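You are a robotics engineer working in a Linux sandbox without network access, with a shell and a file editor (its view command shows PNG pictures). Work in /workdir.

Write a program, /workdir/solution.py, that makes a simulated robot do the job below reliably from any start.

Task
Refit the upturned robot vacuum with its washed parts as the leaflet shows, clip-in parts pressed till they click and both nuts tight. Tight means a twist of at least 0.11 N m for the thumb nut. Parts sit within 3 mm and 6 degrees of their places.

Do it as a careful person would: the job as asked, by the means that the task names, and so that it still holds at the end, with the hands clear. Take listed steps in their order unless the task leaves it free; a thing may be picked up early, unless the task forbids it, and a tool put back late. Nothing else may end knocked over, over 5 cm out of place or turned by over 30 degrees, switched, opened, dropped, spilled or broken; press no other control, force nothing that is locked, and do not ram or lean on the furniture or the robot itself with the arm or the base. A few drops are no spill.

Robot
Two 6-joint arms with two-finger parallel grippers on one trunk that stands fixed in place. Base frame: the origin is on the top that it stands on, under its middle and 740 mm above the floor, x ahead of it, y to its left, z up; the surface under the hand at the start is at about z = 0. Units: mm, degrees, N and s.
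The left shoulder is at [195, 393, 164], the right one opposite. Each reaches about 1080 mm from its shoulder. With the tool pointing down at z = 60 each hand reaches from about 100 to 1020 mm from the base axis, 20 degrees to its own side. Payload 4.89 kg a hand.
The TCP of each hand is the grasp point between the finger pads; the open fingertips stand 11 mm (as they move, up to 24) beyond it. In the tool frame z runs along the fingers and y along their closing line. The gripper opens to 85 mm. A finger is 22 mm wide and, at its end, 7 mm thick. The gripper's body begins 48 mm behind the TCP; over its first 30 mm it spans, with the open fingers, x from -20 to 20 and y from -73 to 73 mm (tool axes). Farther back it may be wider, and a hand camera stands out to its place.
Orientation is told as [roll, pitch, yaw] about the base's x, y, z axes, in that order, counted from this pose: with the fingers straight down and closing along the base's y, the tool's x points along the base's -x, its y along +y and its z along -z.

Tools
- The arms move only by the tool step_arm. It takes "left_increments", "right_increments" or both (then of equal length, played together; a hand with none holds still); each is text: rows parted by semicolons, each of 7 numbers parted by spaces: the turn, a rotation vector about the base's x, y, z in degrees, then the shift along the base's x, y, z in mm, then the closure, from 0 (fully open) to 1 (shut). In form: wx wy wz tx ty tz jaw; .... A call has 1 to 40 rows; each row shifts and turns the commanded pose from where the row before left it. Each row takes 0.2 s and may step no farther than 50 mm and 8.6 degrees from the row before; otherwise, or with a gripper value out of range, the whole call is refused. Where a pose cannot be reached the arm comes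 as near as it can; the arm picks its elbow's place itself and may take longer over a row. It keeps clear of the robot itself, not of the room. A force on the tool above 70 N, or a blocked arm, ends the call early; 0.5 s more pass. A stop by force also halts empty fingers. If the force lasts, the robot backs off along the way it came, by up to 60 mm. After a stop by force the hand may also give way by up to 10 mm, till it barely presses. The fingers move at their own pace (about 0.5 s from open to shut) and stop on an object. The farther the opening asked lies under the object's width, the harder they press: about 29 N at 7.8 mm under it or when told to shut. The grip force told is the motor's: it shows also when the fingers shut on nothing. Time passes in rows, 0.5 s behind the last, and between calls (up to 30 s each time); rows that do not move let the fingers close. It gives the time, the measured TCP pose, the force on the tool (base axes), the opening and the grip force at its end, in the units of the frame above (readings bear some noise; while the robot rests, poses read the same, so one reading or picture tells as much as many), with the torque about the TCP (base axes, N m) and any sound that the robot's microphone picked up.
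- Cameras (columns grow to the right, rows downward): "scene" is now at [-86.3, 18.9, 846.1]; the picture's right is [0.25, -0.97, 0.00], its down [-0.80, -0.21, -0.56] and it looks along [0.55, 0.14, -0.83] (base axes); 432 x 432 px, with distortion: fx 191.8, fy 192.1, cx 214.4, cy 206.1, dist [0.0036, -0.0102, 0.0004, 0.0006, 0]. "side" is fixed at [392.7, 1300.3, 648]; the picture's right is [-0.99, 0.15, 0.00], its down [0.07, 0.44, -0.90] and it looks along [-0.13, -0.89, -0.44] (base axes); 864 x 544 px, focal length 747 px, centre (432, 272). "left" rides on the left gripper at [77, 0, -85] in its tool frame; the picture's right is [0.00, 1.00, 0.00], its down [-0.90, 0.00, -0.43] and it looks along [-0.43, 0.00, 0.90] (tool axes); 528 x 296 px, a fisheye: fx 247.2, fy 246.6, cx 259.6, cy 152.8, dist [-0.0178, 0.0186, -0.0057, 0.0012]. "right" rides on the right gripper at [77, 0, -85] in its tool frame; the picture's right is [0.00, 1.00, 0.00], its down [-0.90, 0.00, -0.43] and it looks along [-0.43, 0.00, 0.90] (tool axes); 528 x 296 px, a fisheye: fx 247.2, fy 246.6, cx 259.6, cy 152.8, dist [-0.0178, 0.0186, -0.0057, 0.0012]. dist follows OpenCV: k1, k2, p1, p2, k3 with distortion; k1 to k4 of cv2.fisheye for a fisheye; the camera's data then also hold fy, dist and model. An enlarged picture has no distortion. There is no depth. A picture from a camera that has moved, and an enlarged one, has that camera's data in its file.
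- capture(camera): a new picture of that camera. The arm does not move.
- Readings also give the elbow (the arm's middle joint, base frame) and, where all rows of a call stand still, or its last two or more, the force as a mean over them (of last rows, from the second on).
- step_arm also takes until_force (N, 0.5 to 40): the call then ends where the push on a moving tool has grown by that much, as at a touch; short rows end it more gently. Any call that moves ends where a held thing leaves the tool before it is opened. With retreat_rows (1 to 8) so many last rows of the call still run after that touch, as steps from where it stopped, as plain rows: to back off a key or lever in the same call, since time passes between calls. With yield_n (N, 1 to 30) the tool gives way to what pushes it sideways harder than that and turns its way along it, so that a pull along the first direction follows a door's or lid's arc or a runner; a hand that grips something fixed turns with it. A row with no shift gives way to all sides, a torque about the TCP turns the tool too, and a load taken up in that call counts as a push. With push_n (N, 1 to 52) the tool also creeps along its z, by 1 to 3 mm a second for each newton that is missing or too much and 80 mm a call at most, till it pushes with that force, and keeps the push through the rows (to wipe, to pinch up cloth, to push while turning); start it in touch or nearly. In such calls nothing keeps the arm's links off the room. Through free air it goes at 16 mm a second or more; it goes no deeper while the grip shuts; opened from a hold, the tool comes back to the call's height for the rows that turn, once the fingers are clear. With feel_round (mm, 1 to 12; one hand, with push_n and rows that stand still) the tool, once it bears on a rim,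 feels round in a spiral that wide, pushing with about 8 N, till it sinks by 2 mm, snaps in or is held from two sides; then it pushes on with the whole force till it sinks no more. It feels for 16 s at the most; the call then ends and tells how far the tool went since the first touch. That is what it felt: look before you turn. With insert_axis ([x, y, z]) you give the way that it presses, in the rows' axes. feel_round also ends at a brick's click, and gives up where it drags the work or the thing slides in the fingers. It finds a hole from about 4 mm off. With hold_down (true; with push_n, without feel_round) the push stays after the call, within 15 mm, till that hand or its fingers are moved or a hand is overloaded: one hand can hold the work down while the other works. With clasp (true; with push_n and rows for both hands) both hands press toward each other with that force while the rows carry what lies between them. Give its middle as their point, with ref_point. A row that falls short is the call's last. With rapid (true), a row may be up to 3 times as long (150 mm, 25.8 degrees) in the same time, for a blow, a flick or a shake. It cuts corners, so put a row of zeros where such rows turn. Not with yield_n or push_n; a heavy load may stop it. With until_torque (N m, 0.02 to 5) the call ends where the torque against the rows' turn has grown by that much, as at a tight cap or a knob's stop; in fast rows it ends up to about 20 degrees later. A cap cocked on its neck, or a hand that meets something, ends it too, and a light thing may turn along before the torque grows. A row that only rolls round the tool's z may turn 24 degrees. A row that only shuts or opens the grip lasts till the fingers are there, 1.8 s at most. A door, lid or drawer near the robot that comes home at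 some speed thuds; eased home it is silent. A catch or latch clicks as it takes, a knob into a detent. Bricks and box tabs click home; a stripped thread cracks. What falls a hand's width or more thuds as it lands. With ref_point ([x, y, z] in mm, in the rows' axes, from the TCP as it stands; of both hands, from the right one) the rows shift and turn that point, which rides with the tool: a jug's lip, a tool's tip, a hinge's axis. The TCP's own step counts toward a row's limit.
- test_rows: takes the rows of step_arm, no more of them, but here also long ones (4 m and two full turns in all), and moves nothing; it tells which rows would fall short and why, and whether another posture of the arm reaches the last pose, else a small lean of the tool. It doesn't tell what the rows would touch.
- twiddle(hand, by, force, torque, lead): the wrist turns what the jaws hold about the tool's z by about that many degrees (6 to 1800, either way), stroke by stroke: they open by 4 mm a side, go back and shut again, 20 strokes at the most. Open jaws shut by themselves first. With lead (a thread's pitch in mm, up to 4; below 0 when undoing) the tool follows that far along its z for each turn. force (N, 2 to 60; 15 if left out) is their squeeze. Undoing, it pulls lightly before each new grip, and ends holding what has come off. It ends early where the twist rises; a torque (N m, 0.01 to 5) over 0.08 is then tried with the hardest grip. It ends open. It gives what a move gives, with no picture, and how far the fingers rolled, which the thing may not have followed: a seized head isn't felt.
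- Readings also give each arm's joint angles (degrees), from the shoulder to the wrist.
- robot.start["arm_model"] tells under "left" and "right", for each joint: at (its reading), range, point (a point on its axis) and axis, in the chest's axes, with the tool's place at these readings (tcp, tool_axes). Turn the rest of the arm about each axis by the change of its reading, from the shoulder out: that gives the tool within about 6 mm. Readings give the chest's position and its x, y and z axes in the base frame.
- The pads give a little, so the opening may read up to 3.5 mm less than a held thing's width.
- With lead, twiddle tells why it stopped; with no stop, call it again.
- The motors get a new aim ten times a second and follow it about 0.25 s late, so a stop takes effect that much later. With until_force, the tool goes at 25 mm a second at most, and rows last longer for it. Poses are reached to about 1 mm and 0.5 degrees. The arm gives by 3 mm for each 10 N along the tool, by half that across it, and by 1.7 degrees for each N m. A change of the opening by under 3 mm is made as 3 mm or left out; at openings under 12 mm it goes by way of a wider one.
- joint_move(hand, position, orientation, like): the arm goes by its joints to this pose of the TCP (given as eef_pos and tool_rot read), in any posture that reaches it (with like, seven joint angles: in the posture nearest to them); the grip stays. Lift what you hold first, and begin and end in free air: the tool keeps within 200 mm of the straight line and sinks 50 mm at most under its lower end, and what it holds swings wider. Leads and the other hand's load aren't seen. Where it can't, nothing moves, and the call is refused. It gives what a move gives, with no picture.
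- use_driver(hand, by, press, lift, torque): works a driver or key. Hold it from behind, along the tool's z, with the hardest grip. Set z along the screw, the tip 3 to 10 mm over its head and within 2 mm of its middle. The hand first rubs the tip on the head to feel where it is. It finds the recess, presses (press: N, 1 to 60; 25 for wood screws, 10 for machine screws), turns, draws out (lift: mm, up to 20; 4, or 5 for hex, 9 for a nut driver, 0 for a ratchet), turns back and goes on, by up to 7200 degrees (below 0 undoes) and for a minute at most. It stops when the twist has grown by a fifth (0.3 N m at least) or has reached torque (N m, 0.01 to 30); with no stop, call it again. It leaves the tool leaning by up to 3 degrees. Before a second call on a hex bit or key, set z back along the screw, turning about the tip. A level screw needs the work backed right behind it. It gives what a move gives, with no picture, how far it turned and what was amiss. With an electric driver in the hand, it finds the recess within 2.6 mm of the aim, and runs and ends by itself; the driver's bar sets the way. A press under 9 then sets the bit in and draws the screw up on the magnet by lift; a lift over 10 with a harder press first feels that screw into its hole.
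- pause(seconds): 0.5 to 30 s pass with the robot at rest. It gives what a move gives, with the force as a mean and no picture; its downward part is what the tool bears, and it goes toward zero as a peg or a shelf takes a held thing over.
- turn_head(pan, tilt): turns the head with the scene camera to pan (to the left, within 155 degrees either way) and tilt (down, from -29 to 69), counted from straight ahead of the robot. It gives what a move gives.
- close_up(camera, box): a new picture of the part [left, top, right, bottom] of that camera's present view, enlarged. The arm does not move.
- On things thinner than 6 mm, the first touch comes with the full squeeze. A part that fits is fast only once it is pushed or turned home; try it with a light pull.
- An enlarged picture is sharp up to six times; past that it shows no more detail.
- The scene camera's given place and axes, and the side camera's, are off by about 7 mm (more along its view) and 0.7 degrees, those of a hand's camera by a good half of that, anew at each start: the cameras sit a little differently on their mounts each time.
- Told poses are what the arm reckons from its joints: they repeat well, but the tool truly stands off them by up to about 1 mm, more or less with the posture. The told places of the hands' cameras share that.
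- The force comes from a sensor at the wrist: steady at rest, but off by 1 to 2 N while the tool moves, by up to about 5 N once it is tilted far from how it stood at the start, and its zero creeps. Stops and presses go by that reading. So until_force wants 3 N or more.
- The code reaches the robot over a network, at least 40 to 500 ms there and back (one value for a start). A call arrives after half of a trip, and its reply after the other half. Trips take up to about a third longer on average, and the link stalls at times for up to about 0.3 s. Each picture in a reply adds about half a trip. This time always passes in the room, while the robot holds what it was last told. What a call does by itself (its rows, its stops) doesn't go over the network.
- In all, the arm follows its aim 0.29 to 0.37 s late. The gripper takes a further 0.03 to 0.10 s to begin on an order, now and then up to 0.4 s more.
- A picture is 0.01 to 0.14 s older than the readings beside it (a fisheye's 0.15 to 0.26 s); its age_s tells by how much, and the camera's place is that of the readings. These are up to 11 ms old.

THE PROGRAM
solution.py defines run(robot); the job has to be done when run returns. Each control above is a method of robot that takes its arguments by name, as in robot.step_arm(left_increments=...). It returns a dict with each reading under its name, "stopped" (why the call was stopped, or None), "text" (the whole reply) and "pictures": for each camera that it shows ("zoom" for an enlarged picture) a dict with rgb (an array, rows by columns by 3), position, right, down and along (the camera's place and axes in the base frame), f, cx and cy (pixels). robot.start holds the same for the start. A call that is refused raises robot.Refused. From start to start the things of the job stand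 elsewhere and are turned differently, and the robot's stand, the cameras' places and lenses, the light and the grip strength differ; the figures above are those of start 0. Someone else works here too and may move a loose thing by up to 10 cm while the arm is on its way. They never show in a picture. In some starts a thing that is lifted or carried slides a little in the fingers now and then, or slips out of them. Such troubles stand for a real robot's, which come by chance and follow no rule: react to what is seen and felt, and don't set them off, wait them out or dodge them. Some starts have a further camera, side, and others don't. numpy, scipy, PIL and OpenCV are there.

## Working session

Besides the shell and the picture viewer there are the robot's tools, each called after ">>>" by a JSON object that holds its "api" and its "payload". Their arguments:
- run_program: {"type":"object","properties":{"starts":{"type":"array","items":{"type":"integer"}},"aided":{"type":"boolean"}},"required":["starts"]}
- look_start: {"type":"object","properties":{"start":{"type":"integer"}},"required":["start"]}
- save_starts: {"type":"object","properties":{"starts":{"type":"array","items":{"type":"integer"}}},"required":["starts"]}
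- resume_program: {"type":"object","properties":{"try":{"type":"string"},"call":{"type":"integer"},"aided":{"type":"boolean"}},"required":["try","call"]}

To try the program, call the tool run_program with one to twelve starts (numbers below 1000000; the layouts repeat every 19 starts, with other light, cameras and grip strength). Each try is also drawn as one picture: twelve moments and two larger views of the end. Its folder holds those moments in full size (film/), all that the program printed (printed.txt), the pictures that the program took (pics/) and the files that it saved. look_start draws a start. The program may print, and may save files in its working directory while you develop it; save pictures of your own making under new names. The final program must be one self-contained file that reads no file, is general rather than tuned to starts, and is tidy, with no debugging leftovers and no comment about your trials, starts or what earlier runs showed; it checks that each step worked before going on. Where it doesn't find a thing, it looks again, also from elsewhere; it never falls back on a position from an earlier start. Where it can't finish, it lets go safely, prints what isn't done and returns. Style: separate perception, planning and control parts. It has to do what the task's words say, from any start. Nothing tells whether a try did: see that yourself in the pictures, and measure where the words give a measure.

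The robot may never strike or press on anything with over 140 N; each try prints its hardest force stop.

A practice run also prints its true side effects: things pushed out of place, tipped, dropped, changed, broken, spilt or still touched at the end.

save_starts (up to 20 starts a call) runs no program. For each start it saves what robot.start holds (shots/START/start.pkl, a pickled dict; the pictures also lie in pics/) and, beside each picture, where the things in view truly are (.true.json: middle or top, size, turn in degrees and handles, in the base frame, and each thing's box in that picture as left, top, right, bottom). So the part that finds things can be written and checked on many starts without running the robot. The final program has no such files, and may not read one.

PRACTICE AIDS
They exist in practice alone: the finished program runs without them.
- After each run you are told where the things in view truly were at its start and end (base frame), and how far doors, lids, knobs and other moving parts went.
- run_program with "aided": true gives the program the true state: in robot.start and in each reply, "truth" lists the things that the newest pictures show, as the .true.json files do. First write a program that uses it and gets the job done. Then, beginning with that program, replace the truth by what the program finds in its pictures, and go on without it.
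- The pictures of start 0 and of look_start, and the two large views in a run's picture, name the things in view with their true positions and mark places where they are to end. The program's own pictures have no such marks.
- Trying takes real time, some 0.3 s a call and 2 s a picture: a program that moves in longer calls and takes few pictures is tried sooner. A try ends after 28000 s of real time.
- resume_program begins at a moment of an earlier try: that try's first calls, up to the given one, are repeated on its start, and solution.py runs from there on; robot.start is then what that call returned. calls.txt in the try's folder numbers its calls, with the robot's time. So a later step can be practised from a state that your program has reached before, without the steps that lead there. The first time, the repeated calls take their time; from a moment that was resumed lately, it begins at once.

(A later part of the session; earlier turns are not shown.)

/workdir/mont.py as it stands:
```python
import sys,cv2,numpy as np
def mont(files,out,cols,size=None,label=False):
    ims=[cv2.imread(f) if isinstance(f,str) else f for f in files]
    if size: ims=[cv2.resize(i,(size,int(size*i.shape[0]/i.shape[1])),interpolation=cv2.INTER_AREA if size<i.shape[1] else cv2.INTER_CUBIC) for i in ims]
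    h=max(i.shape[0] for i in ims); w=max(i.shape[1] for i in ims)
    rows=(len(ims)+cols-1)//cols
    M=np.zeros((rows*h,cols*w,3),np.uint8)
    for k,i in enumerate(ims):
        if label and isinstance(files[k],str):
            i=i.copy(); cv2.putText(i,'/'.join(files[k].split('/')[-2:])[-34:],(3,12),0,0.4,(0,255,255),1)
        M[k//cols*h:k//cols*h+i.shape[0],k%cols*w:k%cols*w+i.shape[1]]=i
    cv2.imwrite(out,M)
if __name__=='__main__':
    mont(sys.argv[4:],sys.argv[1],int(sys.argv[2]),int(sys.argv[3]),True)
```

```bash
cd /workdir && cat src/50_control.py src/55_scout.py
```

```text
# ======================================================================================
# Control
# ======================================================================================

WIDEST = 85.0
EMPTY_HANG = 30.0


class Setback(Exception):
    """Something did not go as planned; the step may be tried again."""


class Hand:
    """One arm with its gripper and its camera."""

    def __init__(self, robot, side):
        self.robot, self.side, self.reply = robot, side, robot.start
        self.aim, self.opening = self.pose, WIDEST      # what the arm and the fingers were last told
        self.middle_yaw = 45 if side == "right" else -45
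        self.model, self.chest = robot.start["arm_model"][side], robot.start["chest position"]
        self.lens = robot.start["pictures"][side]
        self.socket = invert(self.pose) @ camera_pose(self.lens)
        self.mount = None           # the camera's error on its socket, once measured
        self.hang = EMPTY_HANG      # how far the fingers or their load reach below the TCP
        self.clicks = 0

    def reading(self, name):
        return self.reply[f"{self.side}_{name}"]

    @property
    def pose(self):
        roll, pitch, yaw = self.reading("tool_rot")
        return shift(*self.reading("eef_pos")) @ spin(Z, yaw) @ spin(Y, pitch) @ spin(X, roll) @ DOWN

    @property
    def width(self):
        return self.reading("grip_width")

    @property
    def pinch(self):
        """The tool's frame, moved out to where the fingertips hold a part."""
        return self.pose @ shift(z=fingertip(self.width) - 5)

    def _way(self, corners, stride, swing):
        poses = [self.aim]
        for corner in corners:
            poses += straight(poses[-1], corner, stride, swing, self.middle_yaw)
        return poses[1:]

    def _rows(self, poses, opening):
        aim, rows = self.aim, []
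        for pose in poses:
            step = np.round(difference(aim, pose), 1)
            aim = stepped(aim, step)
            rows.append(" ".join(f"{v:.1f}" for v in (*step[3:], *step[:3])) + f" {1 - opening / WIDEST:.3f}")
        return {f"{self.side}_increments": "; ".join(rows)}, aim

    def _hear(self, reply):
        self.reply = reply
        self.clicks += any(sound in reply.get("heard", "") for sound in ("snap", "click"))
        if reply["stopped"]:
            self.aim = self.pose
        return reply["stopped"]

    def play(self, poses, **options):
        """Goes through the poses, one in each row. Returns why it was stopped, if it was."""
        for first in range(0, len(poses), 40):
            rows, aim = self._rows(poses[first:first + 40], self.opening)
            reply = self.robot.step_arm(**rows, **options)
            self.aim = aim
            if self._hear(reply):
                return reply["stopped"]
        return None

    def can_go(self, corners, opening=None):
        rows, _ = self._rows(self._way(corners, 1000, 45), self.opening if opening is None else opening)
        return "fall short" not in self.robot.test_rows(**rows)["text"]

    def go(self, *corners, stride=35):
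        """Moves through free air and comes to rest."""
        way = self._way(corners, stride, 8)
        stopped = self.play(way + way[-1:] * 2)
        if stopped or np.abs(difference(self.pose, corners[-1])).max() > 12:
            self.aim = self.pose
            raise Setback(f"the {self.side} arm did not get there: {stopped or 'out of reach'}")
        self.trim(0.8, 0.4)

    def trim(self, distance, angle):
        """Takes out what the tool stands off its aim by more than this."""
        goal = self.aim
        for _ in range(2):
            error = difference(self.aim, self.pose)
            error *= np.abs(error) > np.repeat([distance, angle], 3)
            if error.any():
                self.aim = stepped(self.aim, error)
                self.play(self._way([goal], 10, 4) + [goal])

    def rise(self, height, stride=8):
        self.go(raised(self.aim, height), stride=stride)

    def slide(self, goal):
        """Moves slowly, in touch with something."""
        self.play(self._way([goal], 5, 8))

    def route(self, goal):
        return over_and_down(self.aim, goal, self.hang)

    def travel(self, goal):
        self.go(*self.route(goal))

    def feel(self, legs, force):
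        """Moves on by legs of (goal, stride) till the push has grown by the force. Tells whether it did."""
        poses = [self.aim]
        for goal, stride in legs:
            poses += straight(poses[-1], goal, stride, 3, self.middle_yaw)
        stopped = self.play(poses[1:], until_force=force)
        if stopped:
            here = self.pose[:3, 3]
            nearest = min(poses, key=lambda pose: np.linalg.norm(pose[:3, 3] - here))
            along = unit(poses[-1][:3, 3] - poses[0][:3, 3])
            self.aim = shift(*along * ((here - nearest[:3, 3]) @ along)) @ nearest
        return stopped is not None

    def press(self, force, way):
        """Presses straight down, over this way and the arm's give at the most."""
        return self.feel([(raised(self.aim, -way - 0.5 * force), 1)], force)

    def feel_round(self):
        """Circles on a rim, pressing lightly, till what is held sinks in."""
        self.play([self.aim] * 2, push_n=8, feel_round=2.5, insert_axis=[0, 0, -1])
        self.aim = self.pose

    def twiddle(self, torque, lead):
        """Screws on what the fingers hold. Returns how far they rolled, and why they stopped."""
        reply = self.robot.twiddle(hand=self.side, by=1800, force=15, torque=torque, lead=lead)
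        stopped = self._hear(reply)
        self.aim, self.opening = self.pose, self.width
        return reply.get("fingers rolled", 0), stopped

    def spread(self, opening):
        self.opening = float(np.clip(opening, 0, WIDEST))
        self.play([self.aim] * 2)

    def swing(self, joints):
        """Goes to a posture along a straight line of joint angles."""
        now = np.array(self.reading("joint angles"))
        poses = [tool_by_joints(self.model, self.chest, now + t * (joints - now)) for t in np.linspace(0, 1, 31)]
        offset = difference(poses[0], self.aim)
        self.play(self._way([stepped(pose, offset) for pose in poses[1:]], 45, 8))
        self.aim = self.pose

    def gaze(self, point, distance, yaw, lean):
        """The tool's pose from which the camera sees the point clear of the fingers."""
        tool = tool_pose(ORIGIN, yaw, lean)
        return shift(*(point - carry(tool @ self.socket, distance * unit(Z - 0.12 * Y)))) @ tool

    def look(self, point, span):
        """An enlarged picture of what lies within the span round the point."""
        x, y, z = carry(invert(self.pose @ self.socket), point)
        distance, lens = np.linalg.norm([x, y, z]), self.lens
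        middle = (lens["cx"], lens["cy"]) + lens["f"] * np.arctan2(np.hypot(x, y), z) * unit(np.array([x, y]))
        half = max(44, lens["f"] * np.arctan2(span, distance))
        limit = np.array(lens["rgb"].shape[1::-1]) - 1
        box = np.r_[np.clip(middle - half, 0, limit - 88), np.clip(middle + half, 88, limit)]
        picture = self.robot.close_up(camera=self.side, box=[int(v) for v in box])["pictures"]["zoom"]
        mount = np.zeros(6) if self.mount is None else self.mount
        return View(picture, mount, distance, [(hand_shape(self.width), self.pose)])


class Crew:
    """Both hands. One works at a time while the other is folded away over the trunk."""

    READY = {"left": tool_pose((400, 450, 330)), "right": tool_pose((400, -450, 330))}
    READY_JOINTS = np.array([-28, -25, 0, 112, 87, 90, -28])
    AWAY_JOINTS = np.array([75, -45, 0, 90, 45, 90, 0])

    def __init__(self, robot):
        self.hands = {side: Hand(robot, side) for side in ("left", "right")}
        self.active, self.away = self.hands["left"], None

    def call(self, side):
        """The hand of that side, with the other one out of its way."""
        hand, other = self.hands[side], self.active
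        if hand is not other:
            other.travel(self.READY[other.side])
            other.swing(self.AWAY_JOINTS)
            if hand is self.away:
                hand.swing(self.READY_JOINTS)
            self.active, self.away = hand, other
        return hand
# ======================================================================================
# Looking round: where to take pictures, and what they have shown so far
# ======================================================================================

ZONES = {"left": np.array([350, 380, TRAY]), "right": np.array([350, -250, TRAY])}      # either side of the vacuum
MIDDLE = np.array([340, 70, 0])


@dataclass
class Load:
    """A part in the fingers."""
    kind: Kind
    shape: Shape
    source: np.ndarray      # where it was taken from
    gripped: np.ndarray     # its pose in the tool's frame as the fingers shut
    look: Fit               # how it looked then, likewise in the tool's frame
    held: np.ndarray        # its pose in the tool's frame when last seen


class Scout:
    def __init__(self, crew):
        self.crew = crew
        self.vacuum, self.fitted = None, []
        self.overviews, self.visited = {}, []

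    @property
    def hand(self):
        return self.crew.active

    @property
    def body(self):
        """The vacuum's shape with what has been fitted so far."""
        shape = vacuum_shape()
        for kind, seat in self.fitted:
            shape.add(kind.shape, np.array(seat), TOP + 0.5, 0.3)
        return shape

    def overlook(self, point, distance, span, postures=((0, 20), (0, 0), (90, 0), (-90, 0), (90, -15), (45, 0))):
        """A picture of the point from the first of the yaws and leans that the hand reaches."""
        for yaw, lean in postures:
            pose = self.hand.gaze(point, distance, yaw, lean)
            if self.hand.can_go(self.hand.route(pose)):
                self.hand.travel(pose)
                return self.hand.look(point, span)
        return None

    # ---- the vacuum

    def find_vacuum(self):
        for distance, offset in ((330, 0 * Y), (380, 60 * Y), (380, -60 * Y)):
            view = self.overlook(MIDDLE + offset + TOP * Z, distance, 320)
            fits = search(view, self.body, 360, MIDDLE + offset, 160, 1) if view else []
            if fits and fits[0].support > 0.5:
                self.vacuum = level(fits[0].pose)
                return fits[0]
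        raise Setback("the vacuum is not to be seen")

    def calibrate(self):
        """Measures how the hand's camera sits, by looking at the vacuum from all round."""
        body, views, poses = self.body, [], []
        for yaw, lean, distance in ((-80, 0, 190), (-60, 25, 240), (0, 25, 170), (60, 25, 240), (80, 0, 190)):
            view = self.overlook(carry(self.vacuum, TOP * Z), distance, 130, [(yaw, lean)])
            for rough in search(view, body, 0, self.vacuum[:3, 3], 25, 1, heading(self.vacuum)) if view else ():
                fit = refine(view, body, rough.pose, np.array([20, 20, 20, 1, 1, 5]))
                if fit.support > 0.6:
                    views.append(view)
                    poses.append(fit.pose)
        if len(views) >= 3:
            mount, vacuum, strays = calibrate(views, poses, body)
            if strays < 1.5:
                self.hand.mount, self.vacuum = mount, vacuum
                return
        self.find_vacuum()
        raise Setback(f"the {self.hand.side} camera's views of the vacuum disagree")

    def anchor(self, seat, load=None):
        """Finds the vacuum anew in a picture of a seat below the hand."""
        view = self.hand.look(carry(self.vacuum, np.array([*seat[:2], TOP + 25])), 115)
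        if load:
            view.blockers.append((load.shape, self.hand.pose @ load.held))
        fit = refine(view, self.body, self.vacuum, np.array([20, 20, 0.5, 0.05, 0.05, 5]))
        if fit.support > 0.55:
            self.vacuum = level(fit.pose)
        return fit

    # ---- loose parts

    def survey(self, side):
        self.hand.opening = WIDEST
        view = self.overlook(ZONES[side], 370, 320)
        if view is None:
            self.crew.call(side).opening = WIDEST
            view = self.overlook(ZONES[side], 370, 320)
        if view:
            self.overviews[side] = view
            self.visited = [(kind, point) for kind, point in self.visited if np.abs(point - ZONES[side]).max() > 220]

    def is_loose(self, fit):
        return np.linalg.norm(fit.pose[:2, 3] - self.vacuum[:2, 3]) > 160

    def remembered(self, kind):
        """The best fit of the part in the overviews that has not been visited yet."""
        fits = [fit for side, view in self.overviews.items()
                for fit in search(view, kind.shape, kind.period, ZONES[side], 200) if self.is_loose(fit)
                and not any(k is kind and np.linalg.norm(point - fit.pose[:3, 3]) < 20 for k, point in self.visited)]
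        return max(fits, key=lambda fit: fit.quality, default=Fit(np.eye(4), 0, 0))

    def rough_place(self, kind):
        fit = self.remembered(kind)
        for side in ZONES:
            if fit.quality < 0.5:
                self.survey(side)
                fit = self.remembered(kind)
        if fit.quality < 0.3:
            raise Setback(f"the {kind.name} is not to be seen")
        self.visited.append((kind, fit.pose[:3, 3]))
        return fit.pose

    def spot(self, kind, pose):
        """Looks for the part where it is expected, then in all that the camera sees from here."""
        centre = pose[:3, 3] * [1, 1, 0] + TRAY * Z
        for span, reach in ((kind.shape.radius + 40, 25), (220, 130)):
            view = self.hand.look(centre + 15 * Z, span)
            fits = [fit for fit in search(view, kind.shape, kind.period, centre, reach) if self.is_loose(fit)]
            if fits and fits[0].support > 0.65 and fits[0].quality > 0.45:
                return fits[0]
        return None

    # ---- parts in the fingers

    def look_at_fingers(self, kind, pose):
        return self.hand.look((carry(pose, kind.grip.tip[2] * Z) + pose[:3, 3]) / 2, kind.shape.radius + 18)

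    def check_grip(self, kind, source, expected):
        """The load, if the part shows between the shut fingers much as expected."""
        hand, shape = self.hand, kind.squeezed(self.hand.width)
        view = self.look_at_fingers(kind, expected)
        fit = refine(view, shape, expected, np.array([2, 2, 0.4, 0.1, 0.1, 1]), reaches=FINE)
        if fit.support < 0.55:
            return None
        look = fit_in_fingers(view, shape, fit.pose, hand.pinch)
        look.pose = invert(hand.pose) @ look.pose
        held = invert(hand.pose) @ fit.pose
        return Load(kind, shape, source, held, look, held)

    def check_load(self, load):
        """Compares the part in the fingers with how it looked at first, and notes where it has slid to."""
        tool, pinch = self.hand.pose, self.hand.pinch
        view = self.look_at_fingers(load.kind, tool @ load.gripped)
        fit = fit_in_fingers(view, load.shape, tool @ load.look.pose, pinch)
        if fit.support < load.look.support - 0.15:
            fit = search_in_fingers(view, load.shape, tool @ load.look.pose, pinch)
        slid = invert(tool) @ fit.pose @ invert(load.look.pose) @ load.gripped
        still = np.abs(difference(load.gripped, slid)).max() < 1.0
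        load.held = load.gripped if still else slid
        return fit

    def check_seat(self, kind, pose):
        """How well the part shows in this pose on the vacuum."""
        view = self.hand.look(pose[:3, 3] * [1, 1, 0] + TOP * Z, kind.shape.radius + 35)
        sunk = kind.floor - 10 if kind.floor < LEDGE else TOP + 0.5
        shape = Shape().add(kind.shape, np.zeros(3), sunk - pose[2, 3], 1.0)
        shape.spots = kind.shape.spots
        return refine(view, shape, pose, np.array([1.5, 1.5, 0.3, 0.3, 0.3, 2]), reaches=FINE)
```

```bash
cd /workdir && cat src/60_job.py build.py dev.py hooks.py run1.py steps.py
```

```text
# ======================================================================================
# The job
# ======================================================================================

SQUEEZE = 9.0           # the opening asked for lies this far under a part's width
TOUCH, PRESS = 6, 36    # forces to feel for a seat and to press a clip home
TIGHT, PITCH = 0.16, 1.25
NUDGES = ((0, 0), (0, 0), (0.7, 0), (-0.7, 0), (0, 0.7), (0, -0.7))     # of one aim at a seat after another


class Job:
    def __init__(self, robot):
        self.crew = Crew(robot)
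        self.scout = Scout(self.crew)
        self.load = None

    @property
    def hand(self):
        return self.crew.active

    def call(self, side):
        hand = self.crew.call(side)
        if hand.mount is None:
            self.scout.calibrate()
        return hand

    # ---- taking

    def reach_for(self, kind, pose):
        """The part's pose and the tool's pose on it for the easiest grip that the hand reaches."""
        for part, hold in tool_choices(kind, kind.grip, pose):
            tool = part @ hold
            way = self.hand.route(raised(tool, LOOKOUT)) + [tool, raised(tool, CLEAR - part[2, 3])]
            if self.hand.can_go(way, kind.grip.width + 10):
                return part, hold
        return None

    def drag_closer(self, kind, pose):
        """Draws a flat part out from beside the left arm's foot till it can be gripped."""
        hand = self.hand
        pose = max(symmetries(kind, pose), key=lambda p: p[:2, 0] @ (p[:2, 3] - FEET["left"]))
        distance = next((d for d in (25, 40, 58) if self.reach_for(kind, pose @ shift(d - 6))), 62)
        pull = shift(*distance * pose[:3, 0])
        for tool in dragging_choices(kind, pose):
            if hand.can_go(hand.route(raised(tool, 50)) + [raised(tool, -3), pull @ tool], 14):
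                hand.opening = 14
                hand.travel(raised(tool, 50))
                if hand.feel([(raised(tool, 8), 5), (raised(tool, -6), 1)], 3):
                    hand.play([raised(hand.aim, -2.5)] * 2)
                    hand.slide(pull @ hand.aim)
                hand.rise(50, 15)
                return pull @ pose
        return pose

    def plan_take(self, kind, pose):
        for side in sides_by_ease(pose[:3, 3]):
            self.call(side)
            plan = self.reach_for(kind, pose)
            if not plan and kind is COVER and side == "right":
                plan = self.reach_for(kind, self.drag_closer(kind, pose))
            if plan:
                return plan
        raise Setback(f"no hand reaches the {kind.name}")

    def grip(self, kind, part, hold):
        """Goes down round the part and shuts the fingers. Tells whether they hold it."""
        hand, tool = self.hand, part @ hold
        hand.opening = kind.grip.width + 10
        if not hand.feel([(raised(tool, 55), 5), (raised(tool, 6), 5), (tool, 3), (tool, 1)], 5):
            hand.spread(kind.grip.width - SQUEEZE)
            if -(SQUEEZE - 0.5 if kind.soft else 3) < hand.width - kind.grip.width < 2.5:
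                self.load = self.scout.check_grip(kind, part, centred(hand.pose, part, hold))
            if self.load:
                hand.hang = tool[2, 3] - part[2, 3]
                return True
            hand.spread(kind.grip.width + 10)
        hand.rise(tool[2, 3] + LOOKOUT - hand.aim[2, 3], 15)
        return False

    def take(self, kind):
        pose = None
        for _ in range(8):
            pose = self.scout.rough_place(kind) if pose is None else pose
            part, hold = self.plan_take(kind, pose)
            self.hand.opening = max(kind.grip.width + 12, 60)
            self.hand.travel(raised(part @ hold, LOOKOUT))
            fit = self.scout.spot(kind, part)
            pose = turned_like(kind, level(fit.pose), part) if fit else None
            if fit and np.abs(difference(part, pose)).max() < 15:
                if self.hand.can_go([raised(pose @ hold, 55), pose @ hold], kind.grip.width + 10):
                    if self.grip(kind, pose, hold):
                        return self.hand.rise(20, 7)
        raise Setback(f"the {kind.name} could not be gripped")

    # ---- placing

    def line_up(self, seat):
        """Carries the load over its seat and looks at both. Returns the pose that it is to end in."""
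        hand, load, scout = self.hand, self.load, self.scout
        for _ in range(3):
            for goal in seat_choices(load.kind, scout.vacuum @ shift(*seat), load.held):
                hover = hovering(load.kind, goal, load.held)
                if hand.can_go(hand.route(hover) + [goal @ invert(load.held)]):
                    break
            else:
                raise Setback(f"the {hand.side} hand does not reach the seat of the {load.kind.name}")
            on_vacuum = invert(scout.vacuum) @ goal
            hand.travel(hover)
            if scout.check_load(load).support < 0.5:
                raise Setback(f"the {load.kind.name} does not show in the fingers")
            if scout.anchor(seat, load).support > 0.55:
                return scout.vacuum @ on_vacuum
            scout.find_vacuum()
        raise Setback("the vacuum does not show below the hand")

    def height_over(self, tool):
        return self.hand.pose[2, 3] - tool[2, 3]

    def lower(self, goal):
        """Lowers the load into its seat, as far as the fingers can go. Tells whether it went in."""
        hand, kind = self.hand, self.load.kind
        tool = goal @ invert(self.load.held)
        depth = kind.entry - goal[2, 3]
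        hand.go(raised(tool, depth + 6), stride=15)
        hand.trim(0.4, 0.4)
        short = kind.floor + 0.7 - lowest_tip(tool, hand.width)
        if short > 1:
            return not hand.feel([(raised(tool, short), 1.5)], TOUCH)
        inside = max(depth - 5, 0)
        legs = [(raised(tool, inside), 1.5), (raised(tool, min(4, inside)), 3), (raised(tool, -4), 1.5)]
        hand.feel(legs, 3.5 if kind.soft else TOUCH)
        if kind is NUT:
            if self.height_over(tool) > depth - 1.5:
                hand.feel_round()
            return self.height_over(tool) < depth - 1.5
        if kind.clip and self.height_over(tool) < kind.clip + 1.5:
            hand.press(PRESS, kind.clip)
        return self.height_over(tool) < 2.5

    def let_go(self):
        self.hand.spread(self.load.kind.grip.width + 6)
        self.load, self.hand.hang = None, EMPTY_HANG
        self.hand.rise(30)

    def push_home(self, kind, goal, force):
        """Pushes on a part with the fingertips. Returns how high it then stands over its seat."""
        hand = self.hand
        for part, hold in tool_choices(kind, kind.push, goal):
            tool = part @ hold
            if hand.can_go(hand.route(raised(tool, 30)) + [tool], kind.push.width):
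                hand.opening = kind.push.width
                hand.travel(raised(tool, 30))
                hand.feel([(raised(tool, kind.clip + 8), 4), (raised(tool, -5), 1.5)], TOUCH)
                if force > TOUCH:
                    hand.press(force, kind.clip)
                height = self.height_over(tool)
                hand.rise(30)
                return height
        raise Setback(f"the {hand.side} hand does not reach the seat of the {kind.name}")

    def tighten(self):
        for _ in range(6):
            _, stopped = self.hand.twiddle(TIGHT, PITCH)
            if stopped:
                break
        self.let_go()
        if "torque" not in (stopped or ""):
            raise Setback(f"the thumb nut did not get tight: {stopped}")

    def place(self, seat):
        hand, kind, clicks = self.hand, self.load.kind, self.hand.clicks
        for nudge in NUDGES:
            goal = self.line_up(seat)
            if self.lower(shift(*nudge) @ goal):
                break
            hand.rise(15)
        else:
            raise Setback(f"the {kind.name} does not go in")
        height = self.height_over(goal @ invert(self.load.held))
        if kind is NUT:
            self.tighten()
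        else:
            self.let_go()
        if hand.clicks == clicks and not kind.soft:
            height = self.push_home(kind, goal, 40 if kind is not NUT else TOUCH)
        hand.opening = 70
        hand.rise(30, 35)
        fit = self.scout.check_seat(kind, goal)
        if height > 2.5 or fit.support < 0.3:
            raise Setback(f"the {kind.name} is not in its seat")

    # ---- the whole

    def begin(self):
        self.scout.survey("left")
        self.crew.call("right")
        self.scout.survey("right")
        self.scout.find_vacuum()

    def holds_load(self):
        return self.load is not None and self.hand.width > self.hand.opening + 1.0

    def recover(self):
        """Forgets a load that has left the fingers, and lifts the hand clear."""
        hand = self.hand
        hand.spread(hand.opening)
        if self.load and not self.holds_load():
            self.load, hand.hang = None, EMPTY_HANG
            self.scout.overviews = {}
        hand.rise(max(CLEAR + hand.hang - hand.aim[2, 3], 0), 15)

    def fit(self, kind, seat):
        for attempt in range(4):
            try:
                if attempt:
                    self.recover()
                if not self.load:
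                    self.take(kind)
                self.place(seat)
                return self.scout.fitted.append((kind, seat))
            except Setback as setback:
                trouble = setback
        raise trouble
import glob,sys
parts=[open(f).read().strip() for f in sorted(glob.glob('/workdir/src/*.py'))]
text='\n\n\n'.join(parts)+'\n'
open('/workdir/core.py','w').write(text)
for extra in sys.argv[1:]: text+='\n\n'+open('/workdir/'+extra).read()
if len(sys.argv)>1 or 'def run(' in text: open('/workdir/solution.py','w').write(text)
import pickle, traceback, functools, sys
np.set_printoptions(precision=2, suppress=True, linewidth=170)
_N = [0]; JOB = []; SPY = []
def brief(p): return np.r_[p[:3, 3], heading(p)].round(1)
def note(label, fit):
    _N[0] += 1
    if fit is None or not hasattr(fit, "view"):
        print("  [-] %s nothing" % label); return
    view, shape, pose = fit.view, fit.shape, fit.seen
    print("  [%d] %s %s tilt %.1f s%.2f n%.0f c%.2f" % (_N[0], label, brief(pose), tilt(pose), fit.support, fit.amount, fit.colour))
    im = np.ascontiguousarray((255 * (view.image[..., ::-1] / 255.) ** .75).astype(np.uint8))
    t = Trace(view, shape, pose, .8); seen = invert(view.camera) @ pose
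    if len(t.points):
        ok = (np.abs(t.misfit(seen)) < .35 + .6 / t.scale) & (t.weights > .05)
        for u, o in zip(view.pixels(carry(seen, t.points)), ok):
            cv2.circle(im, tuple(int(a * 16) for a in u), 18, (0, 255, 0) if o else (255, 0, 255), -1, cv2.LINE_AA, 4)
    cv2.putText(im, "%d %s s%.2f c%.2f" % (_N[0], label, fit.support, fit.colour), (3, im.shape[0] - 8), 0, .55, (0, 255, 255), 1)
    cv2.imwrite("n%03d.jpg" % _N[0], im)
    pickle.dump(dict(label=label, pic=view.serial, camera=view.camera, scale=view.scale, pose=pose, hand=view.hand_state, support=fit.support,
                     fitted=len(JOB[0].scout.fitted), vacuum=JOB[0].scout.vacuum), open("n%03d.pkl" % _N[0], "wb"))
_refine = refine; LAST = []
def refine(view, shape, *a, **k):
    fit = _refine(view, shape, *a, **k); fit.view, fit.shape, fit.seen = view, shape, fit.pose; LAST[:] = LAST[-3:] + [fit]; return fit
_search = search; SEARCHED = []
def search(*a, **k):
    SEARCHED[:] = _search(*a, **k); return list(SEARCHED)
_calibrate = calibrate
def calibrate(views, poses, shape):
    r = _calibrate(views, poses, shape); print("  mount", r[0].round(2), "vacuum", brief(r[1]), "strays", round(r[2], 2), "views", len(views)); return r
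def hook(cls, name, after=None, before=None):
    f = getattr(cls, name)
    @functools.wraps(f)
    def g(self, *a, **k):
        if before: before(self, *a, **k)
        try: r = f(self, *a, **k)
        except Setback as e:
            if not hasattr(e, "told"): e.told = 1; print("  SETBACK in %s #%d: %s" % (name, SPY[0].count, e))
            raise
        if after: after(self, r, *a, **k)
        return r
    setattr(cls, name, g)
def _seen(self, v, *a): v.serial = self.robot.count; v.hand_state = (self.side, self.width, self.pose)
hook(Hand, "look", _seen)
def snapshot(label, hand=None):
    hand = hand or JOB[0].hand
    v = hand.look(carry(hand.pose, 100 * Z), 250); f = Fit(np.eye(4), 0, 0); f.view, f.shape, f.seen = v, NUT.shape, np.eye(4); note(label, f)
class Spy:
    def __init__(s, robot, start=None): s.robot, s.start, s.count, s.log = robot, start or robot.start, 0, open("log.txt", "w"); s.Refused = robot.Refused; SPY.append(s); s.last = s.start
    def __getattr__(s, name):
        def call(**kw):
            r = getattr(s.robot, name)(**kw); s.count += 1
            side = JOB[0].hand.side if JOB else "right"; other = "left" if side == "right" else "right"
            text = " | ".join(l for l in r["text"].split("\n") if not l.startswith((other, "chest", "head ")))
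            s.log.write("#%d %s %s\n   -> %s\n" % (s.count, name, {k: (v if len(str(v)) < 150 else "%d rows .. %s" % (v.count(";") + 1, v[-50:])) for k, v in kw.items()}, text)); s.log.flush()
            if "time" in r: s.last = r
            if r.get("stopped") and "as much as was asked" not in r["stopped"]: print("  STOPPED #%d" % s.count, r["stopped"])
            if r.get("heard"): print("  HEARD #%d" % s.count, r["heard"])
            return r
        return call
hook(Scout, "find_vacuum", lambda s, r: note("vacuum", r))
hook(Scout, "calibrate")
hook(Scout, "survey", before=lambda s, side: print("  survey", side, "#%d" % SPY[0].count))
hook(Scout, "remembered", lambda s, r, kind: note("rough " + kind.name, r))
hook(Scout, "rough_place")
hook(Scout, "spot", lambda s, r, kind, pose: note(("spot " if r else "MISSED ") + kind.name, r or (SEARCHED[0] if SEARCHED else None)))
hook(Scout, "anchor", lambda s, r, *a: note("anchor", r))
def _grip(s, r, kind, source, expected):
    fit = LAST[-2] if r else LAST[-1]
    note(("gripped " if r else "NOT GRIPPED ") + kind.name, fit)
    print("   width", s.hand.width, "grip", s.hand.reading("grip_force"), "vs expected", difference(invert(s.hand.pose) @ expected, invert(s.hand.pose) @ fit.seen), "loose", difference(r.gripped, r.look.pose) if r else "", "s%.2f" % r.look.support if r else "")
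hook(Scout, "check_grip", _grip)
def _load(s, r, load):
    note("held " + load.kind.name, r)
    print("   slide", difference(load.look.pose, invert(s.hand.pose) @ r.pose), "width", s.hand.width, "" if load.held is load.gripped else "SLID")
hook(Scout, "check_load", _load)
def _seat(s, r, kind, pose): note("seated " + kind.name, r); print("   off", difference(pose, r.pose))
hook(Scout, "check_seat", _seat)
REF = [np.eye(4)]
def state(h): return "#%d" % SPY[0].count, difference(REF[0], h.pose).round(1), h.reading("wrist_force"), h.width
def _setref(s, goal): REF[0] = goal @ invert(s.load.held)
hook(Job, "lower", lambda s, r, goal: print("  lower ->", r), _setref)
def _gref(s, kind, part, hold): REF[0] = part @ hold; print("  grip by", s.hand.side, "yaw %.0f lean %.0f" % (tool_yaw(REF[0]), 180 - tilt(REF[0])))
hook(Job, "grip", lambda s, r, *a: r or print("  GRIP FAILED", *state(s.hand)), _gref)
hook(Hand, "feel", lambda s, r, legs, force: (r or force > 5) and print("    feel", force, r, *state(s)))
hook(Hand, "feel_round", lambda s, r: print("    FEEL_ROUND", *state(s), s.reply["text"].split("\n")[-2:]))
hook(Hand, "twiddle", lambda s, r, *a: print("    twiddle", r, *state(s)))
hook(Job, "push_home", lambda s, r, *a: print("  pushed to %.1f" % r))
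hook(Job, "drag_closer", lambda s, r, kind, pose: print("  DRAG", brief(pose), brief(r)))
for _n in ("take", "place", "line_up", "tighten"): hook(Job, _n)
hook(Job, "recover", before=lambda s: snapshot("trouble"))
def _fit(s, kind, seat):
    print("==", kind.name, seat, "#%d" % SPY[0].count, "t=%.0f" % SPY[0].last["time"], flush=True)
hook(Job, "fit", before=_fit)
STEPS = list(range(20))
def run(robot):
    job = Job(Spy(robot)); JOB.append(job)
    job.begin()
    h = job.hand
    v = job.scout.vacuum[:3, 3]
    h.travel(tool_pose((v[0] + 120, v[1], 300), 0, -45))
    cv2.imwrite("leaf.jpg", SPY[0].close_up(camera="right", box=[130, 40, 400, 295])["pictures"]["zoom"]["rgb"][::-1, ::-1, ::-1])
    h.go(tool_pose((v[0], v[1], 300), 0, 0))
    for kind, seat in [LEAFLET[i] for i in STEPS]:
        try:
            job.fit(kind, seat)
        except Exception:
            print("FAILED", kind.name, traceback.format_exc()[-900:])
            snapshot("failed")
            if job.holds_load(): return
            job.load = None; job.hand.hang = 30; job.hand.opening = WIDEST
            job.scout.fitted.append((kind, seat))
    job.hand.opening = WIDEST
    view = job.scout.overlook(carry(job.scout.vacuum, TOP * Z), 300, 170)
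    cv2.imwrite("final.jpg", view.image[..., ::-1].astype(np.uint8))
STEPS = [4, 5, 12, 14]
```

```bash
cd /workdir && ls runs | tail -12 && cat runs/017_start0/printed.txt | head -120
```

```text
009_start0
010_start0
011_start0
012_start0
013_start4
014_start4
015_start0
015_start1
015_start4
016_start4
017_start0
017_start1
  survey left #0
  survey right #5
  [1] vacuum [364.1 103.3   4.5  -0.1] tilt 0.2 s0.86 n494 c0.80
== roller guard (0, 0, 62.0) #14 t=37
  [2] rough roller guard [471.4 456.3   4.8 171.2] tilt 0.1 s0.86 n127 c0.69
  mount [ 1.16  0.94  1.7  -0.32  0.46  0.16] vacuum [360.6 100.1  -0.1  -0.1] strays 0.26 views 5
  [3] spot roller guard [474.5 460.7   4.1 170.8] tilt 0.0 s0.97 n179 c0.83
  grip by left yaw -9 lean 0
  [4] gripped roller guard [474.3 461.7   4.6 170.9] tilt 0.4 s0.93 n113 c0.71
   width 7.9 grip 28.6 vs expected [ 0.11  0.26  0.06 -0.   -0.02  0.14] loose [-0.07  0.05  0.18 -0.14 -0.03 -0.03] s0.92
  [5] held roller guard [ 381.2  100.2  110.6 -179.5] tilt 0.4 s0.84 n102 c0.85
   slide [-0.37  0.18  0.88 -0.44  0.17 -0.17] width 7.9 
  [6] anchor [360.7 100.1   0.6  -0.1] tilt 0.1 s0.88 n372 c0.80
    feel 6 True #50 [ 0.  -0.3  0.4 -0.2 -0.   0.3] [-0.1, 0.7, 1.1] 7.9
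    feel 36 True #51 [ 0.3 -0.3  0.1 -0.2 -0.   0.3] [-0.4, 1.1, 2.1] 7.9
  lower -> True
    feel 6 True #58 [-0.6 71.7 -2.8  0.   0.1 89.7] [0.2, 0.4, 1.5] 78.8
  STOPPED #59 stopped in row 1 (left hand): the held thing left the tool; the commanded pose is now the measured one
    feel 40 True #59 [-0.5 72.  -2.3  0.  -0.  89.6] [0.9, -0.3, 2.2] 77.8
  pushed to 0.6
  [7] seated roller guard [ 360.2  100.    62.8 -179.8] tilt 0.2 s0.96 n166 c0.61
   off [-0.5  -0.07  0.25  0.23 -0.05  0.28]
== drive module (0, -112, 39.4) #62 t=130
  [8] rough drive module [220.6 369.3   4.5 170.8] tilt 0.1 s0.76 n80 c0.61
  mount [-4.34 -1.71  5.1   0.32  0.3   0.01] vacuum [360.1 100.4   0.2  -0.1] strays 0.2 views 5
  [9] spot drive module [223.8 373.7   4.7 170.7] tilt 0.0 s0.86 n84 c0.57
  grip by right yaw -9 lean 15
  [10] gripped drive module [224.  373.9   4.8 170.7] tilt 0.1 s0.89 n39 c0.52
   width 18.0 grip 26.0 vs expected [-0.02  0.27 -0.13 -0.02  0.    0.08] loose [ 0.01 -0.02 -0.62 -0.   -0.37  0.04] s0.89
  [11] held drive module [379.9 -11.  112.9 179.6] tilt 0.6 s0.89 n39 c0.38
   slide [-0.1   0.06  0.04 -0.05 -0.02  0.02] width 18.0 
  [12] anchor [360.4 100.6   0.3  -0.1] tilt 0.0 s0.97 n277 c0.80
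    feel 6 True #95 [ 0.1 -0.7 18.4  0.3  0.  -0.3] [-0.4, -0.6, -1.0] 18.0
  HEARD #96 snap
    feel 36 True #96 [-0.2 -0.3  0.6  0.4  0.1 -0.3] [1.1, -0.4, 2.3] 18.0
  lower -> True
  [13] seated drive module [360.9 -11.5  39.7 179.7] tilt 0.0 s0.64 n33 c0.55
   off [ 0.56 -0.14  0.05 -0.04  0.01 -0.29]
== side brush (89, -89, 66.0) #100 t=204
  [14] rough side brush [459.5 332.4   4.1 111. ] tilt 0.0 s0.95 n61 c0.66
  [15] spot side brush [460.8 336.2   4.1 110.5] tilt 0.0 s0.99 n65 c0.50
  grip by right yaw -9 lean 0
  [16] gripped side brush [461.1 336.6   4.3  -9.4] tilt 0.2 s0.96 n42 c0.34
   width 25.9 grip 28.8 vs expected [-0.19  0.28 -0.12 -0.   -0.   -0.01] loose [ 0.15  0.   -0.23 -0.04 -0.1   0.02] s0.95
  [17] held side brush [469.1  11.7 131.5  -0.3] tilt 0.3 s0.94 n41 c0.48
   slide [-0.38  0.05  0.16 -0.17 -0.01  0.04] width 25.9 
  [18] anchor [360.7 100.5   0.2  -0.1] tilt 0.0 s0.96 n321 c0.80
    feel 6 True #114 [ 0.3  0.3  0.  -0.1 -0.2 -0.1] [1.2, -0.2, 1.0] 25.9
  lower -> True
    feel 6 True #119 [ 0.5  0.7  8.1 -0.1 -0.2 -0.1] [0.3, 0.1, 0.9] 11.9
    feel 40 True #120 [ 0.6  0.2  8.1 -0.2 -0.2 -0.1] [0.7, -2.2, 1.2] 7.6
  STOPPED #121 stopped in row 4 (right hand): the held thing left the tool; the commanded pose is now the measured one
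  SETBACK in push_home #121: the right arm did not get there: stopped in row 4 (right hand): the held thing left the tool; the commanded pose is now the measured one
  [19] trouble [0. 0. 0. 0.] tilt 0.0 s0.00 n0 c1.00
  [20] rough side brush [375.3 345.9   4.1 110.9] tilt 0.0 s0.88 n53 c0.73
  [21] spot side brush [377.1 349.8   4.2 110.6] tilt 0.0 s1.00 n65 c0.56
  grip by right yaw -9 lean 0
  [22] gripped side brush [377.  350.2   4.3  -9.3] tilt 0.1 s0.96 n41 c0.34
   width 25.9 grip 28.2 vs expected [ 0.13  0.06 -0.06 -0.   -0.   -0.2 ] loose [ 0.07  0.01 -0.11 -0.06 -0.09 -0.04] s0.96
  [23] held side brush [469.3  11.3 132.2  -0.1] tilt 0.1 s0.97 n42 c0.51
   slide [ 0.15  0.02 -0.03 -0.05  0.15 -0.1 ] width 25.9 
  [24] anchor [360.6 100.4   0.4  -0.1] tilt 0.0 s0.95 n317 c0.80
    feel 6 True #138 [ 0.1  0.3 14.4 -0.1 -0.2 -0.1] [-0.3, 0.0, 1.1] 25.9
  lower -> False
  [25] held side brush [469.3  11.1 132.3  -0.1] tilt 0.0 s0.99 n44 c0.52
   slide [-0.12 -0.05 -0.05 -0.06  0.25 -0.05] width 25.9 
  [26] anchor [360.6 100.4   0.4  -0.1] tilt 0.0 s0.94 n315 c0.80
    feel 6 True #147 [-0.5  0.4 14.4 -0.1 -0.2 -0.1] [-0.1, -0.2, 1.3] 25.9
  lower -> False
  [27] held side brush [469.3  11.3 132.2  -0.1] tilt 0.0 s0.98 n43 c0.52
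   slide [-0.09  0.23 -0.07 -0.06  0.3  -0.07] width 25.9 
  [28] anchor [360.6 100.4   0.5  -0.1] tilt 0.0 s0.95 n315 c0.80
    feel 6 True #157 [-0.1 -0.  14.4 -0.1 -0.2 -0.1] [0.3, 0.1, 2.1] 25.9
  lower -> False
  [29] held side brush [469.4  11.  132.2  -0.1] tilt 0.2 s0.97 n42 c0.52
   slide [-0.18  0.14 -0.18 -0.06  0.45 -0.07] width 25.9 
  [30] anchor [360.7 100.4   0.4  -0.1] tilt 0.0 s0.93 n310 c0.80
    feel 6 True #164 [ 0.1  0.1 14.4 -0.1 -0.2 -0.1] [0.1, 0.6, 1.6] 25.9
  lower -> False
  [31] held side brush [469.3  10.9 132.1  -0.1] tilt 0.1 s0.98 n43 c0.50
   slide [-0.21  0.24 -0.05 -0.05  0.37 -0.09] width 25.9 
  [32] anchor [360.6 100.4   0.4  -0.1] tilt 0.0 s0.96 n320 c0.80
    feel 6 True #173 [ 0.5  0.2 23.7 -0.1 -0.2 -0.1] [0.0, -1.2, 1.0] 25.9
  lower -> False
  [33] held side brush [469.7  11.5 132.3  -0.1] tilt 0.1 s0.99 n43 c0.49
   slide [ 0.25  0.15  0.02 -0.06  0.39 -0.08] width 25.9 
  [34] anchor [360.5 100.6   0.4  -0.1] tilt 0.0 s0.95 n316 c0.80
    feel 6 True #182 [ 0.5  0.4 14.5 -0.1 -0.2 -0.1] [-0.1, 0.5, 1.3] 25.9
  lower -> False
  SETBACK in place #183: the side brush does not go in
  [35] trouble [0. 0. 0. 0.] tilt 0.0 s0.00 n0 c1.00
  [36] held side brush [469.7  11.6 132.   -0.1] tilt 0.1 s0.99 n43 c0.51
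   slide [-0.19  0.26  0.02 -0.05  0.44 -0.08] width 25.9 
  [37] anchor [360.7 100.6   0.4  -0.1] tilt 0.0 s0.94 n313 c0.80
    feel 6 True #194 [ 0.1  0.7 14.3 -0.1 -0.2 -0.1] [0.7, -0.1, 1.1] 25.9
  lower -> False
  [38] held side brush [469.5  11.5 132.2  -0.1] tilt 0.1 s0.99 n43 c0.49
   slide [-0.3   0.15 -0.16 -0.06  0.42 -0.07] width 25.9 
  [39] anchor [360.8 100.5   0.5  -0.1] tilt 0.0 s0.93 n311 c0.80
    feel 6 True #204 [ 0.   0.3 14.5 -0.1 -0.2 -0.1] [0.0, 0.5, 1.7] 25.9
  lower -> False
  [40] held side brush [469.2  11.3 132.2  -0.1] tilt 0.2 s0.98 n43 c0.50
   slide [ 0.17  0.24 -0.33 -0.04  0.51 -0.06] width 25.9 
  [41] anchor [360.7 100.5   0.4  -0.1] tilt 0.0 s0.93 n312 c0.80
    feel 6 True #211 [-0.1  0.4 23.6 -0.1 -0.2 -0.1] [0.3, 0.4, 0.1] 25.9
  lower -> False
  [42] held side brush [469.8  11.2 132.   -0.1] tilt 0.1 s0.97 n43 c0.50
   slide [-0.23  0.16 -0.12 -0.06  0.41 -0.06] width 25.9 
  [43] anchor [360.8 100.6   0.5  -0.1] tilt 0.0 s0.94 n315 c0.80
    feel 6 True #218 [ 0.6  0.2 14.4 -0.1 -0.2 -0.1] [0.0, 0.8, 0.7] 25.9
  lower -> False
  [44] held side brush [469.8  11.1 132.   -0.1] tilt 0.2 s0.99 n43 c0.51
   slide [ 0.    0.06 -0.18 -0.02  0.46 -0.1 ] width 25.9 
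  [45] anchor [360.8 100.5   0.5  -0.1] tilt 0.0 s0.94 n313 c0.80
    feel 6 True #226 [ 0.7  0.1 24.  -0.1 -0.2 -0.1] [0.5, -0.2, 1.7] 25.9
  lower -> False
  [46] held side brush [470.2  11.4 131.8  -0.1] tilt 0.1 s0.99 n43 c0.51
   slide [-0.21  0.05 -0.26 -0.02  0.44 -0.06] width 25.9 
  [47] anchor [360.7 100.6   0.5  -0.2] tilt 0.0 s0.94 n313 c0.80
    feel 6 True #233 [ 0.7  0.2 14.4 -0.1 -0.2 -0. ] [0.0, -0.3, 1.0] 25.9
```

```bash
cd /workdir && cat runs/017_start1/printed.txt | head -120; cat dbg.py; cat tab2.py
```

```text
  survey left #0
  survey right #5
  [1] vacuum [356.2  97.6   1.5  -0.2] tilt 0.1 s0.83 n483 c0.80
== roller guard (0, 0, 62.0) #14 t=36
  [2] rough roller guard [457.8 463.6   3.2   2.7] tilt 0.2 s0.81 n125 c0.68
  [3] vacuum [356.3 101.5  -4.3   0. ] tilt 0.4 s0.85 n490 c0.80
  SETBACK in calibrate #36: the left camera's views of the vacuum disagree
  [4] trouble [0. 0. 0. 0.] tilt 0.0 s0.00 n0 c1.00
  [5] rough roller guard [372.  472.3   5.2   2.4] tilt 0.0 s0.49 n84 c0.32
  survey left #39
  [6] rough roller guard [457.7 463.5   3.9   2.5] tilt 0.1 s0.73 n113 c0.69
  mount [-2.    3.39 -4.59 -0.12  0.1  -0.06] vacuum [360.1 100.1   0.    0.1] strays 0.14 views 5
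  [7] spot roller guard [463.5 463.3   4.    2.5] tilt 0.3 s0.95 n191 c0.83
  grip by left yaw 3 lean 0
  [8] gripped roller guard [ 464.2  462.9    4.3 -177.3] tilt 0.2 s0.94 n113 c0.77
   width 8.1 grip 43.7 vs expected [-0.73  0.09 -0.26 -0.02  0.03  0.05] loose [-0.02  0.04  0.19 -0.13  0.13 -0.05] s0.94
  [9] held roller guard [ 379.6  100.   111.1 -179.5] tilt 0.7 s0.92 n110 c0.87
   slide [ 0.03  0.08  1.03 -0.52 -0.27 -0.06] width 8.1 SLID
  [10] anchor [360.4 100.3  -0.    0.1] tilt 0.1 s0.89 n363 c0.80
    feel 6 True #73 [ 0.1  0.2 -0.2  0.  -0.2  0.3] [0.0, -0.2, 0.8] 8.1
    feel 36 True #74 [ 0.9 -0.4 -0.5  0.  -0.2  0.3] [-0.4, 0.5, 3.4] 8.1
  lower -> True
    feel 6 True #80 [  0.6  72.1  -2.2   0.2  -0.7 -89.8] [-0.2, 0.0, 0.9] 77.7
  HEARD #81 snap
    feel 40 True #81 [  2.1  71.7  -3.   -0.1  -0.5 -89.8] [0.7, 0.7, 7.4] 76.5
  pushed to 1.0
  [11] seated roller guard [ 360.   100.3   61.9 -179.7] tilt 0.3 s1.00 n158 c0.50
   off [-0.42 -0.01 -0.04 -0.24  0.22  0.21]
== drive module (0, -112, 39.4) #85 t=188
  [12] rough drive module [234.5 329.    3.9   2.9] tilt 0.1 s0.66 n70 c0.74
  mount [ 1.31  3.32  2.11 -0.07  0.19 -0.14] vacuum [359.9 100.1   0.3   0. ] strays 0.22 views 5
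  [13] spot drive module [237.1 327.4   4.8   2.5] tilt 0.0 s0.86 n108 c0.62
  grip by right yaw 3 lean 0
  [14] gripped drive module [236.6 327.4   4.9   2.8] tilt 0.2 s0.86 n51 c0.27
   width 18.0 grip 38.0 vs expected [ 0.41  0.12 -0.05  0.01 -0.01 -0.19] loose [-0.21 -0.1  -0.65  0.16 -0.71  0.09] s0.85
  [15] held drive module [380.1 -11.9 112.4  -0. ] tilt 0.8 s0.88 n52 c0.23
   slide [-0.08  0.33 -0.13 -0.01 -0.03  0.04] width 18.0 
  [16] anchor [360.3 100.2   0.4  -0. ] tilt 0.0 s0.92 n302 c0.80
    feel 6 True #119 [-0.4  0.  14.6 -0.  -0.   0.1] [1.0, 0.0, -4.2] 18.0
  HEARD #120 snap
    feel 36 True #120 [0.  0.2 0.7 0.1 0.1 0.2] [-0.3, -0.7, 1.8] 18.0
  lower -> True
  [17] seated drive module [360.8 -11.7  39.9   0.1] tilt 0.1 s0.71 n35 c0.43
   off [0.49 0.06 0.1  0.05 0.01 0.11]
== side brush (89, -89, 66.0) #124 t=267
  [18] rough side brush [387.1 336.9   4.1   2.6] tilt 0.0 s0.95 n58 c0.69
  [19] spot side brush [391.6 335.1   4.2   2.7] tilt 0.0 s0.99 n65 c0.52
  grip by right yaw 3 lean 0
  [20] gripped side brush [391.4 335.3   4.3   2.7] tilt 0.3 s0.96 n41 c0.37
   width 26.1 grip 34.8 vs expected [ 0.12  0.17 -0.06 -0.   -0.    0.23] loose [ 0.06  0.01 -0.14 -0.   -0.16  0.1 ] s0.95
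  [21] held side brush [469.2  11.2 132.4   0. ] tilt 0.3 s0.93 n39 c0.57
   slide [ 0.3  -0.07 -0.28 -0.01  0.26  0.06] width 26.1 
  [22] anchor [360.3 100.1   0.4   0. ] tilt 0.0 s0.93 n316 c0.80
    feel 6 True #138 [ 0.9  0.3 -0.1 -0.1  0.2  0.1] [0.1, -0.2, 0.9] 26.1
  lower -> True
    feel 6 True #143 [ 0.2  0.3  8.4 -0.1  0.2  0.1] [-0.1, 0.2, 1.1] 12.0
    feel 40 True #144 [ 0.3  0.7  8.4 -0.1  0.3  0.1] [-0.4, -0.5, 1.6] 11.7
  pushed to -0.1
  [23] seated side brush [450.   11.4  66.4   0.1] tilt 0.0 s0.96 n58 c0.60
   off [ 0.66  0.26  0.02 -0.01 -0.02  0.08]
== thumb nut (89, -89, 80.5) #148 t=312
  [24] rough thumb nut [313.  355.4   4.1   0. ] tilt 0.0 s0.93 n45 c0.75
  [25] spot thumb nut [315.8 353.9   4.1   0. ] tilt 0.0 s0.93 n51 c0.73
  grip by right yaw 0 lean 0
  [26] gripped thumb nut [315.7 354.2   4.1   0. ] tilt 0.2 s0.94 n32 c0.25
   width 24.9 grip 36.2 vs expected [-0.05  0.26  0.01  0.    0.   -0.  ] loose [-0.03 -0.    0.05  0.01  0.01  0.  ] s0.94
  [27] held thumb nut [468.8  10.9 132.7   0. ] tilt 0.3 s1.00 n34 c0.40
   slide [ 0.22 -0.16  0.   -0.02  0.08 -0.  ] width 24.9 
  [28] anchor [360.2 100.    0.4   0.1] tilt 0.0 s0.93 n316 c0.80
    feel 6 True #166 [ 0.1  0.2  7.2 -0.1  0.2 -0.1] [0.0, -0.1, 0.6] 24.9
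  lower -> True
    twiddle (1020.0, None) #167 [  -0.7   -0.1    3.3    0.4   -0.2 -120.1] [0.3, 0.1, 0.2] 37.5
    twiddle (900.0, None) #168 [  -1.6   -0.7   -0.    -0.5   -0.4 -120.1] [0.1, -0.6, -0.1] 37.5
  STOPPED #169 the twist at the wrist rose to the torque asked for
    twiddle (233.0, 'the twist at the wrist rose to the torque asked for') #169 [-1.7 -1.1 -0.2 -0.4  0.1 43.8] [-0.2, 0.1, -0.1] 37.5
    feel 6 True #174 [-0.3  0.2  9.2 -0.1  0.1  0.1] [0.4, -0.1, 1.3] 9.6
  pushed to 0.1
  [29] seated thumb nut [448.2   9.7  80.9   0.1] tilt 0.0 s0.96 n52 c0.65
   off [-1.08 -1.38 -0.02  0.    0.01 -0.  ]
import cv2,numpy as np,pickle,json
from core import *
from mont import mont
np.set_printoptions(precision=2,suppress=True,linewidth=170)
def overlay(view,items,label=''):
    im=np.ascontiguousarray((255*(view.image[...,::-1]/255.)**.75).astype(np.uint8))
    for shape,pose in items:
        t=Trace(view,shape,pose,.8); seen=invert(view.camera)@pose
        if not len(t.points): continue
        ok=(np.abs(t.misfit(seen))<.35+.6/t.scale)&(t.weights>.05)
        for u,o in zip(view.pixels(carry(seen,t.points)),ok): cv2.circle(im,tuple(int(a*16) for a in u),18,(0,255,0) if o else (255,0,255),-1,cv2.LINE_AA,4)
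    cv2.putText(im,label,(3,14),0,.5,(0,255,255),1)
    return im
def xyz(p): return np.r_[p[:3,3],heading(p),tilt(p)].round(2)
def picfile(f):
    j=json.load(open(f+'.json')); j['rgb']=cv2.imread(f+'.png')[...,::-1]; return j

import glob,re,os
def notes(run, pattern=''):
    """yields (number, record, view) of the notes of a run whose label holds the pattern"""
    calls=[l.split() for l in open(run+'/calls.txt')]
    zooms=[int(c[0]) for c in calls if c[-1]=='close_up']
    files=sorted(glob.glob(run+'/pics/*_zoom.png'))
    for f in sorted(glob.glob(run+'/n???.pkl')):
        r=pickle.load(open(f,'rb'))
        if not re.search(pattern,r['label']): continue
        k=zooms.index(r['pic'])
        if k>=len(files): continue
        p=picfile(files[k][:-4])
        side,width,tool=r['hand']
        v=View(p,np.zeros(6),p['f']/r['scale'],[(hand_shape(width),tool)]); v.camera=r['camera']
        r['file']=files[k]
        yield int(f[-7:-4]),r,v
import json,glob,pickle,numpy as np
def things(s):
    T={}
    for f in glob.glob(f'shots/{s}/pics/*.true.json'):
        for t in json.load(open(f))['things']:
            T[(t['name'],tuple(t['centre']))]=t
    return [T[k] for k in sorted(T)]
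if __name__=='__main__':
  for s in range(19):
    st=pickle.load(open(f'shots/{s}/start.pkl','rb'))
    o=''
    for t in things(s):
        if t['name'] in('battery cover','battery pack','drive module'):
            c=np.array(t['centre'][:2]); o+=' %s(%d,%d) L%3d R%3d |'%(t['name'][-5:],*c,np.linalg.norm(c-[60,420]),np.linalg.norm(c-[60,-420]))
    print(s,o, st['arm_model']['left']['point'][0],len(things(s)))
```

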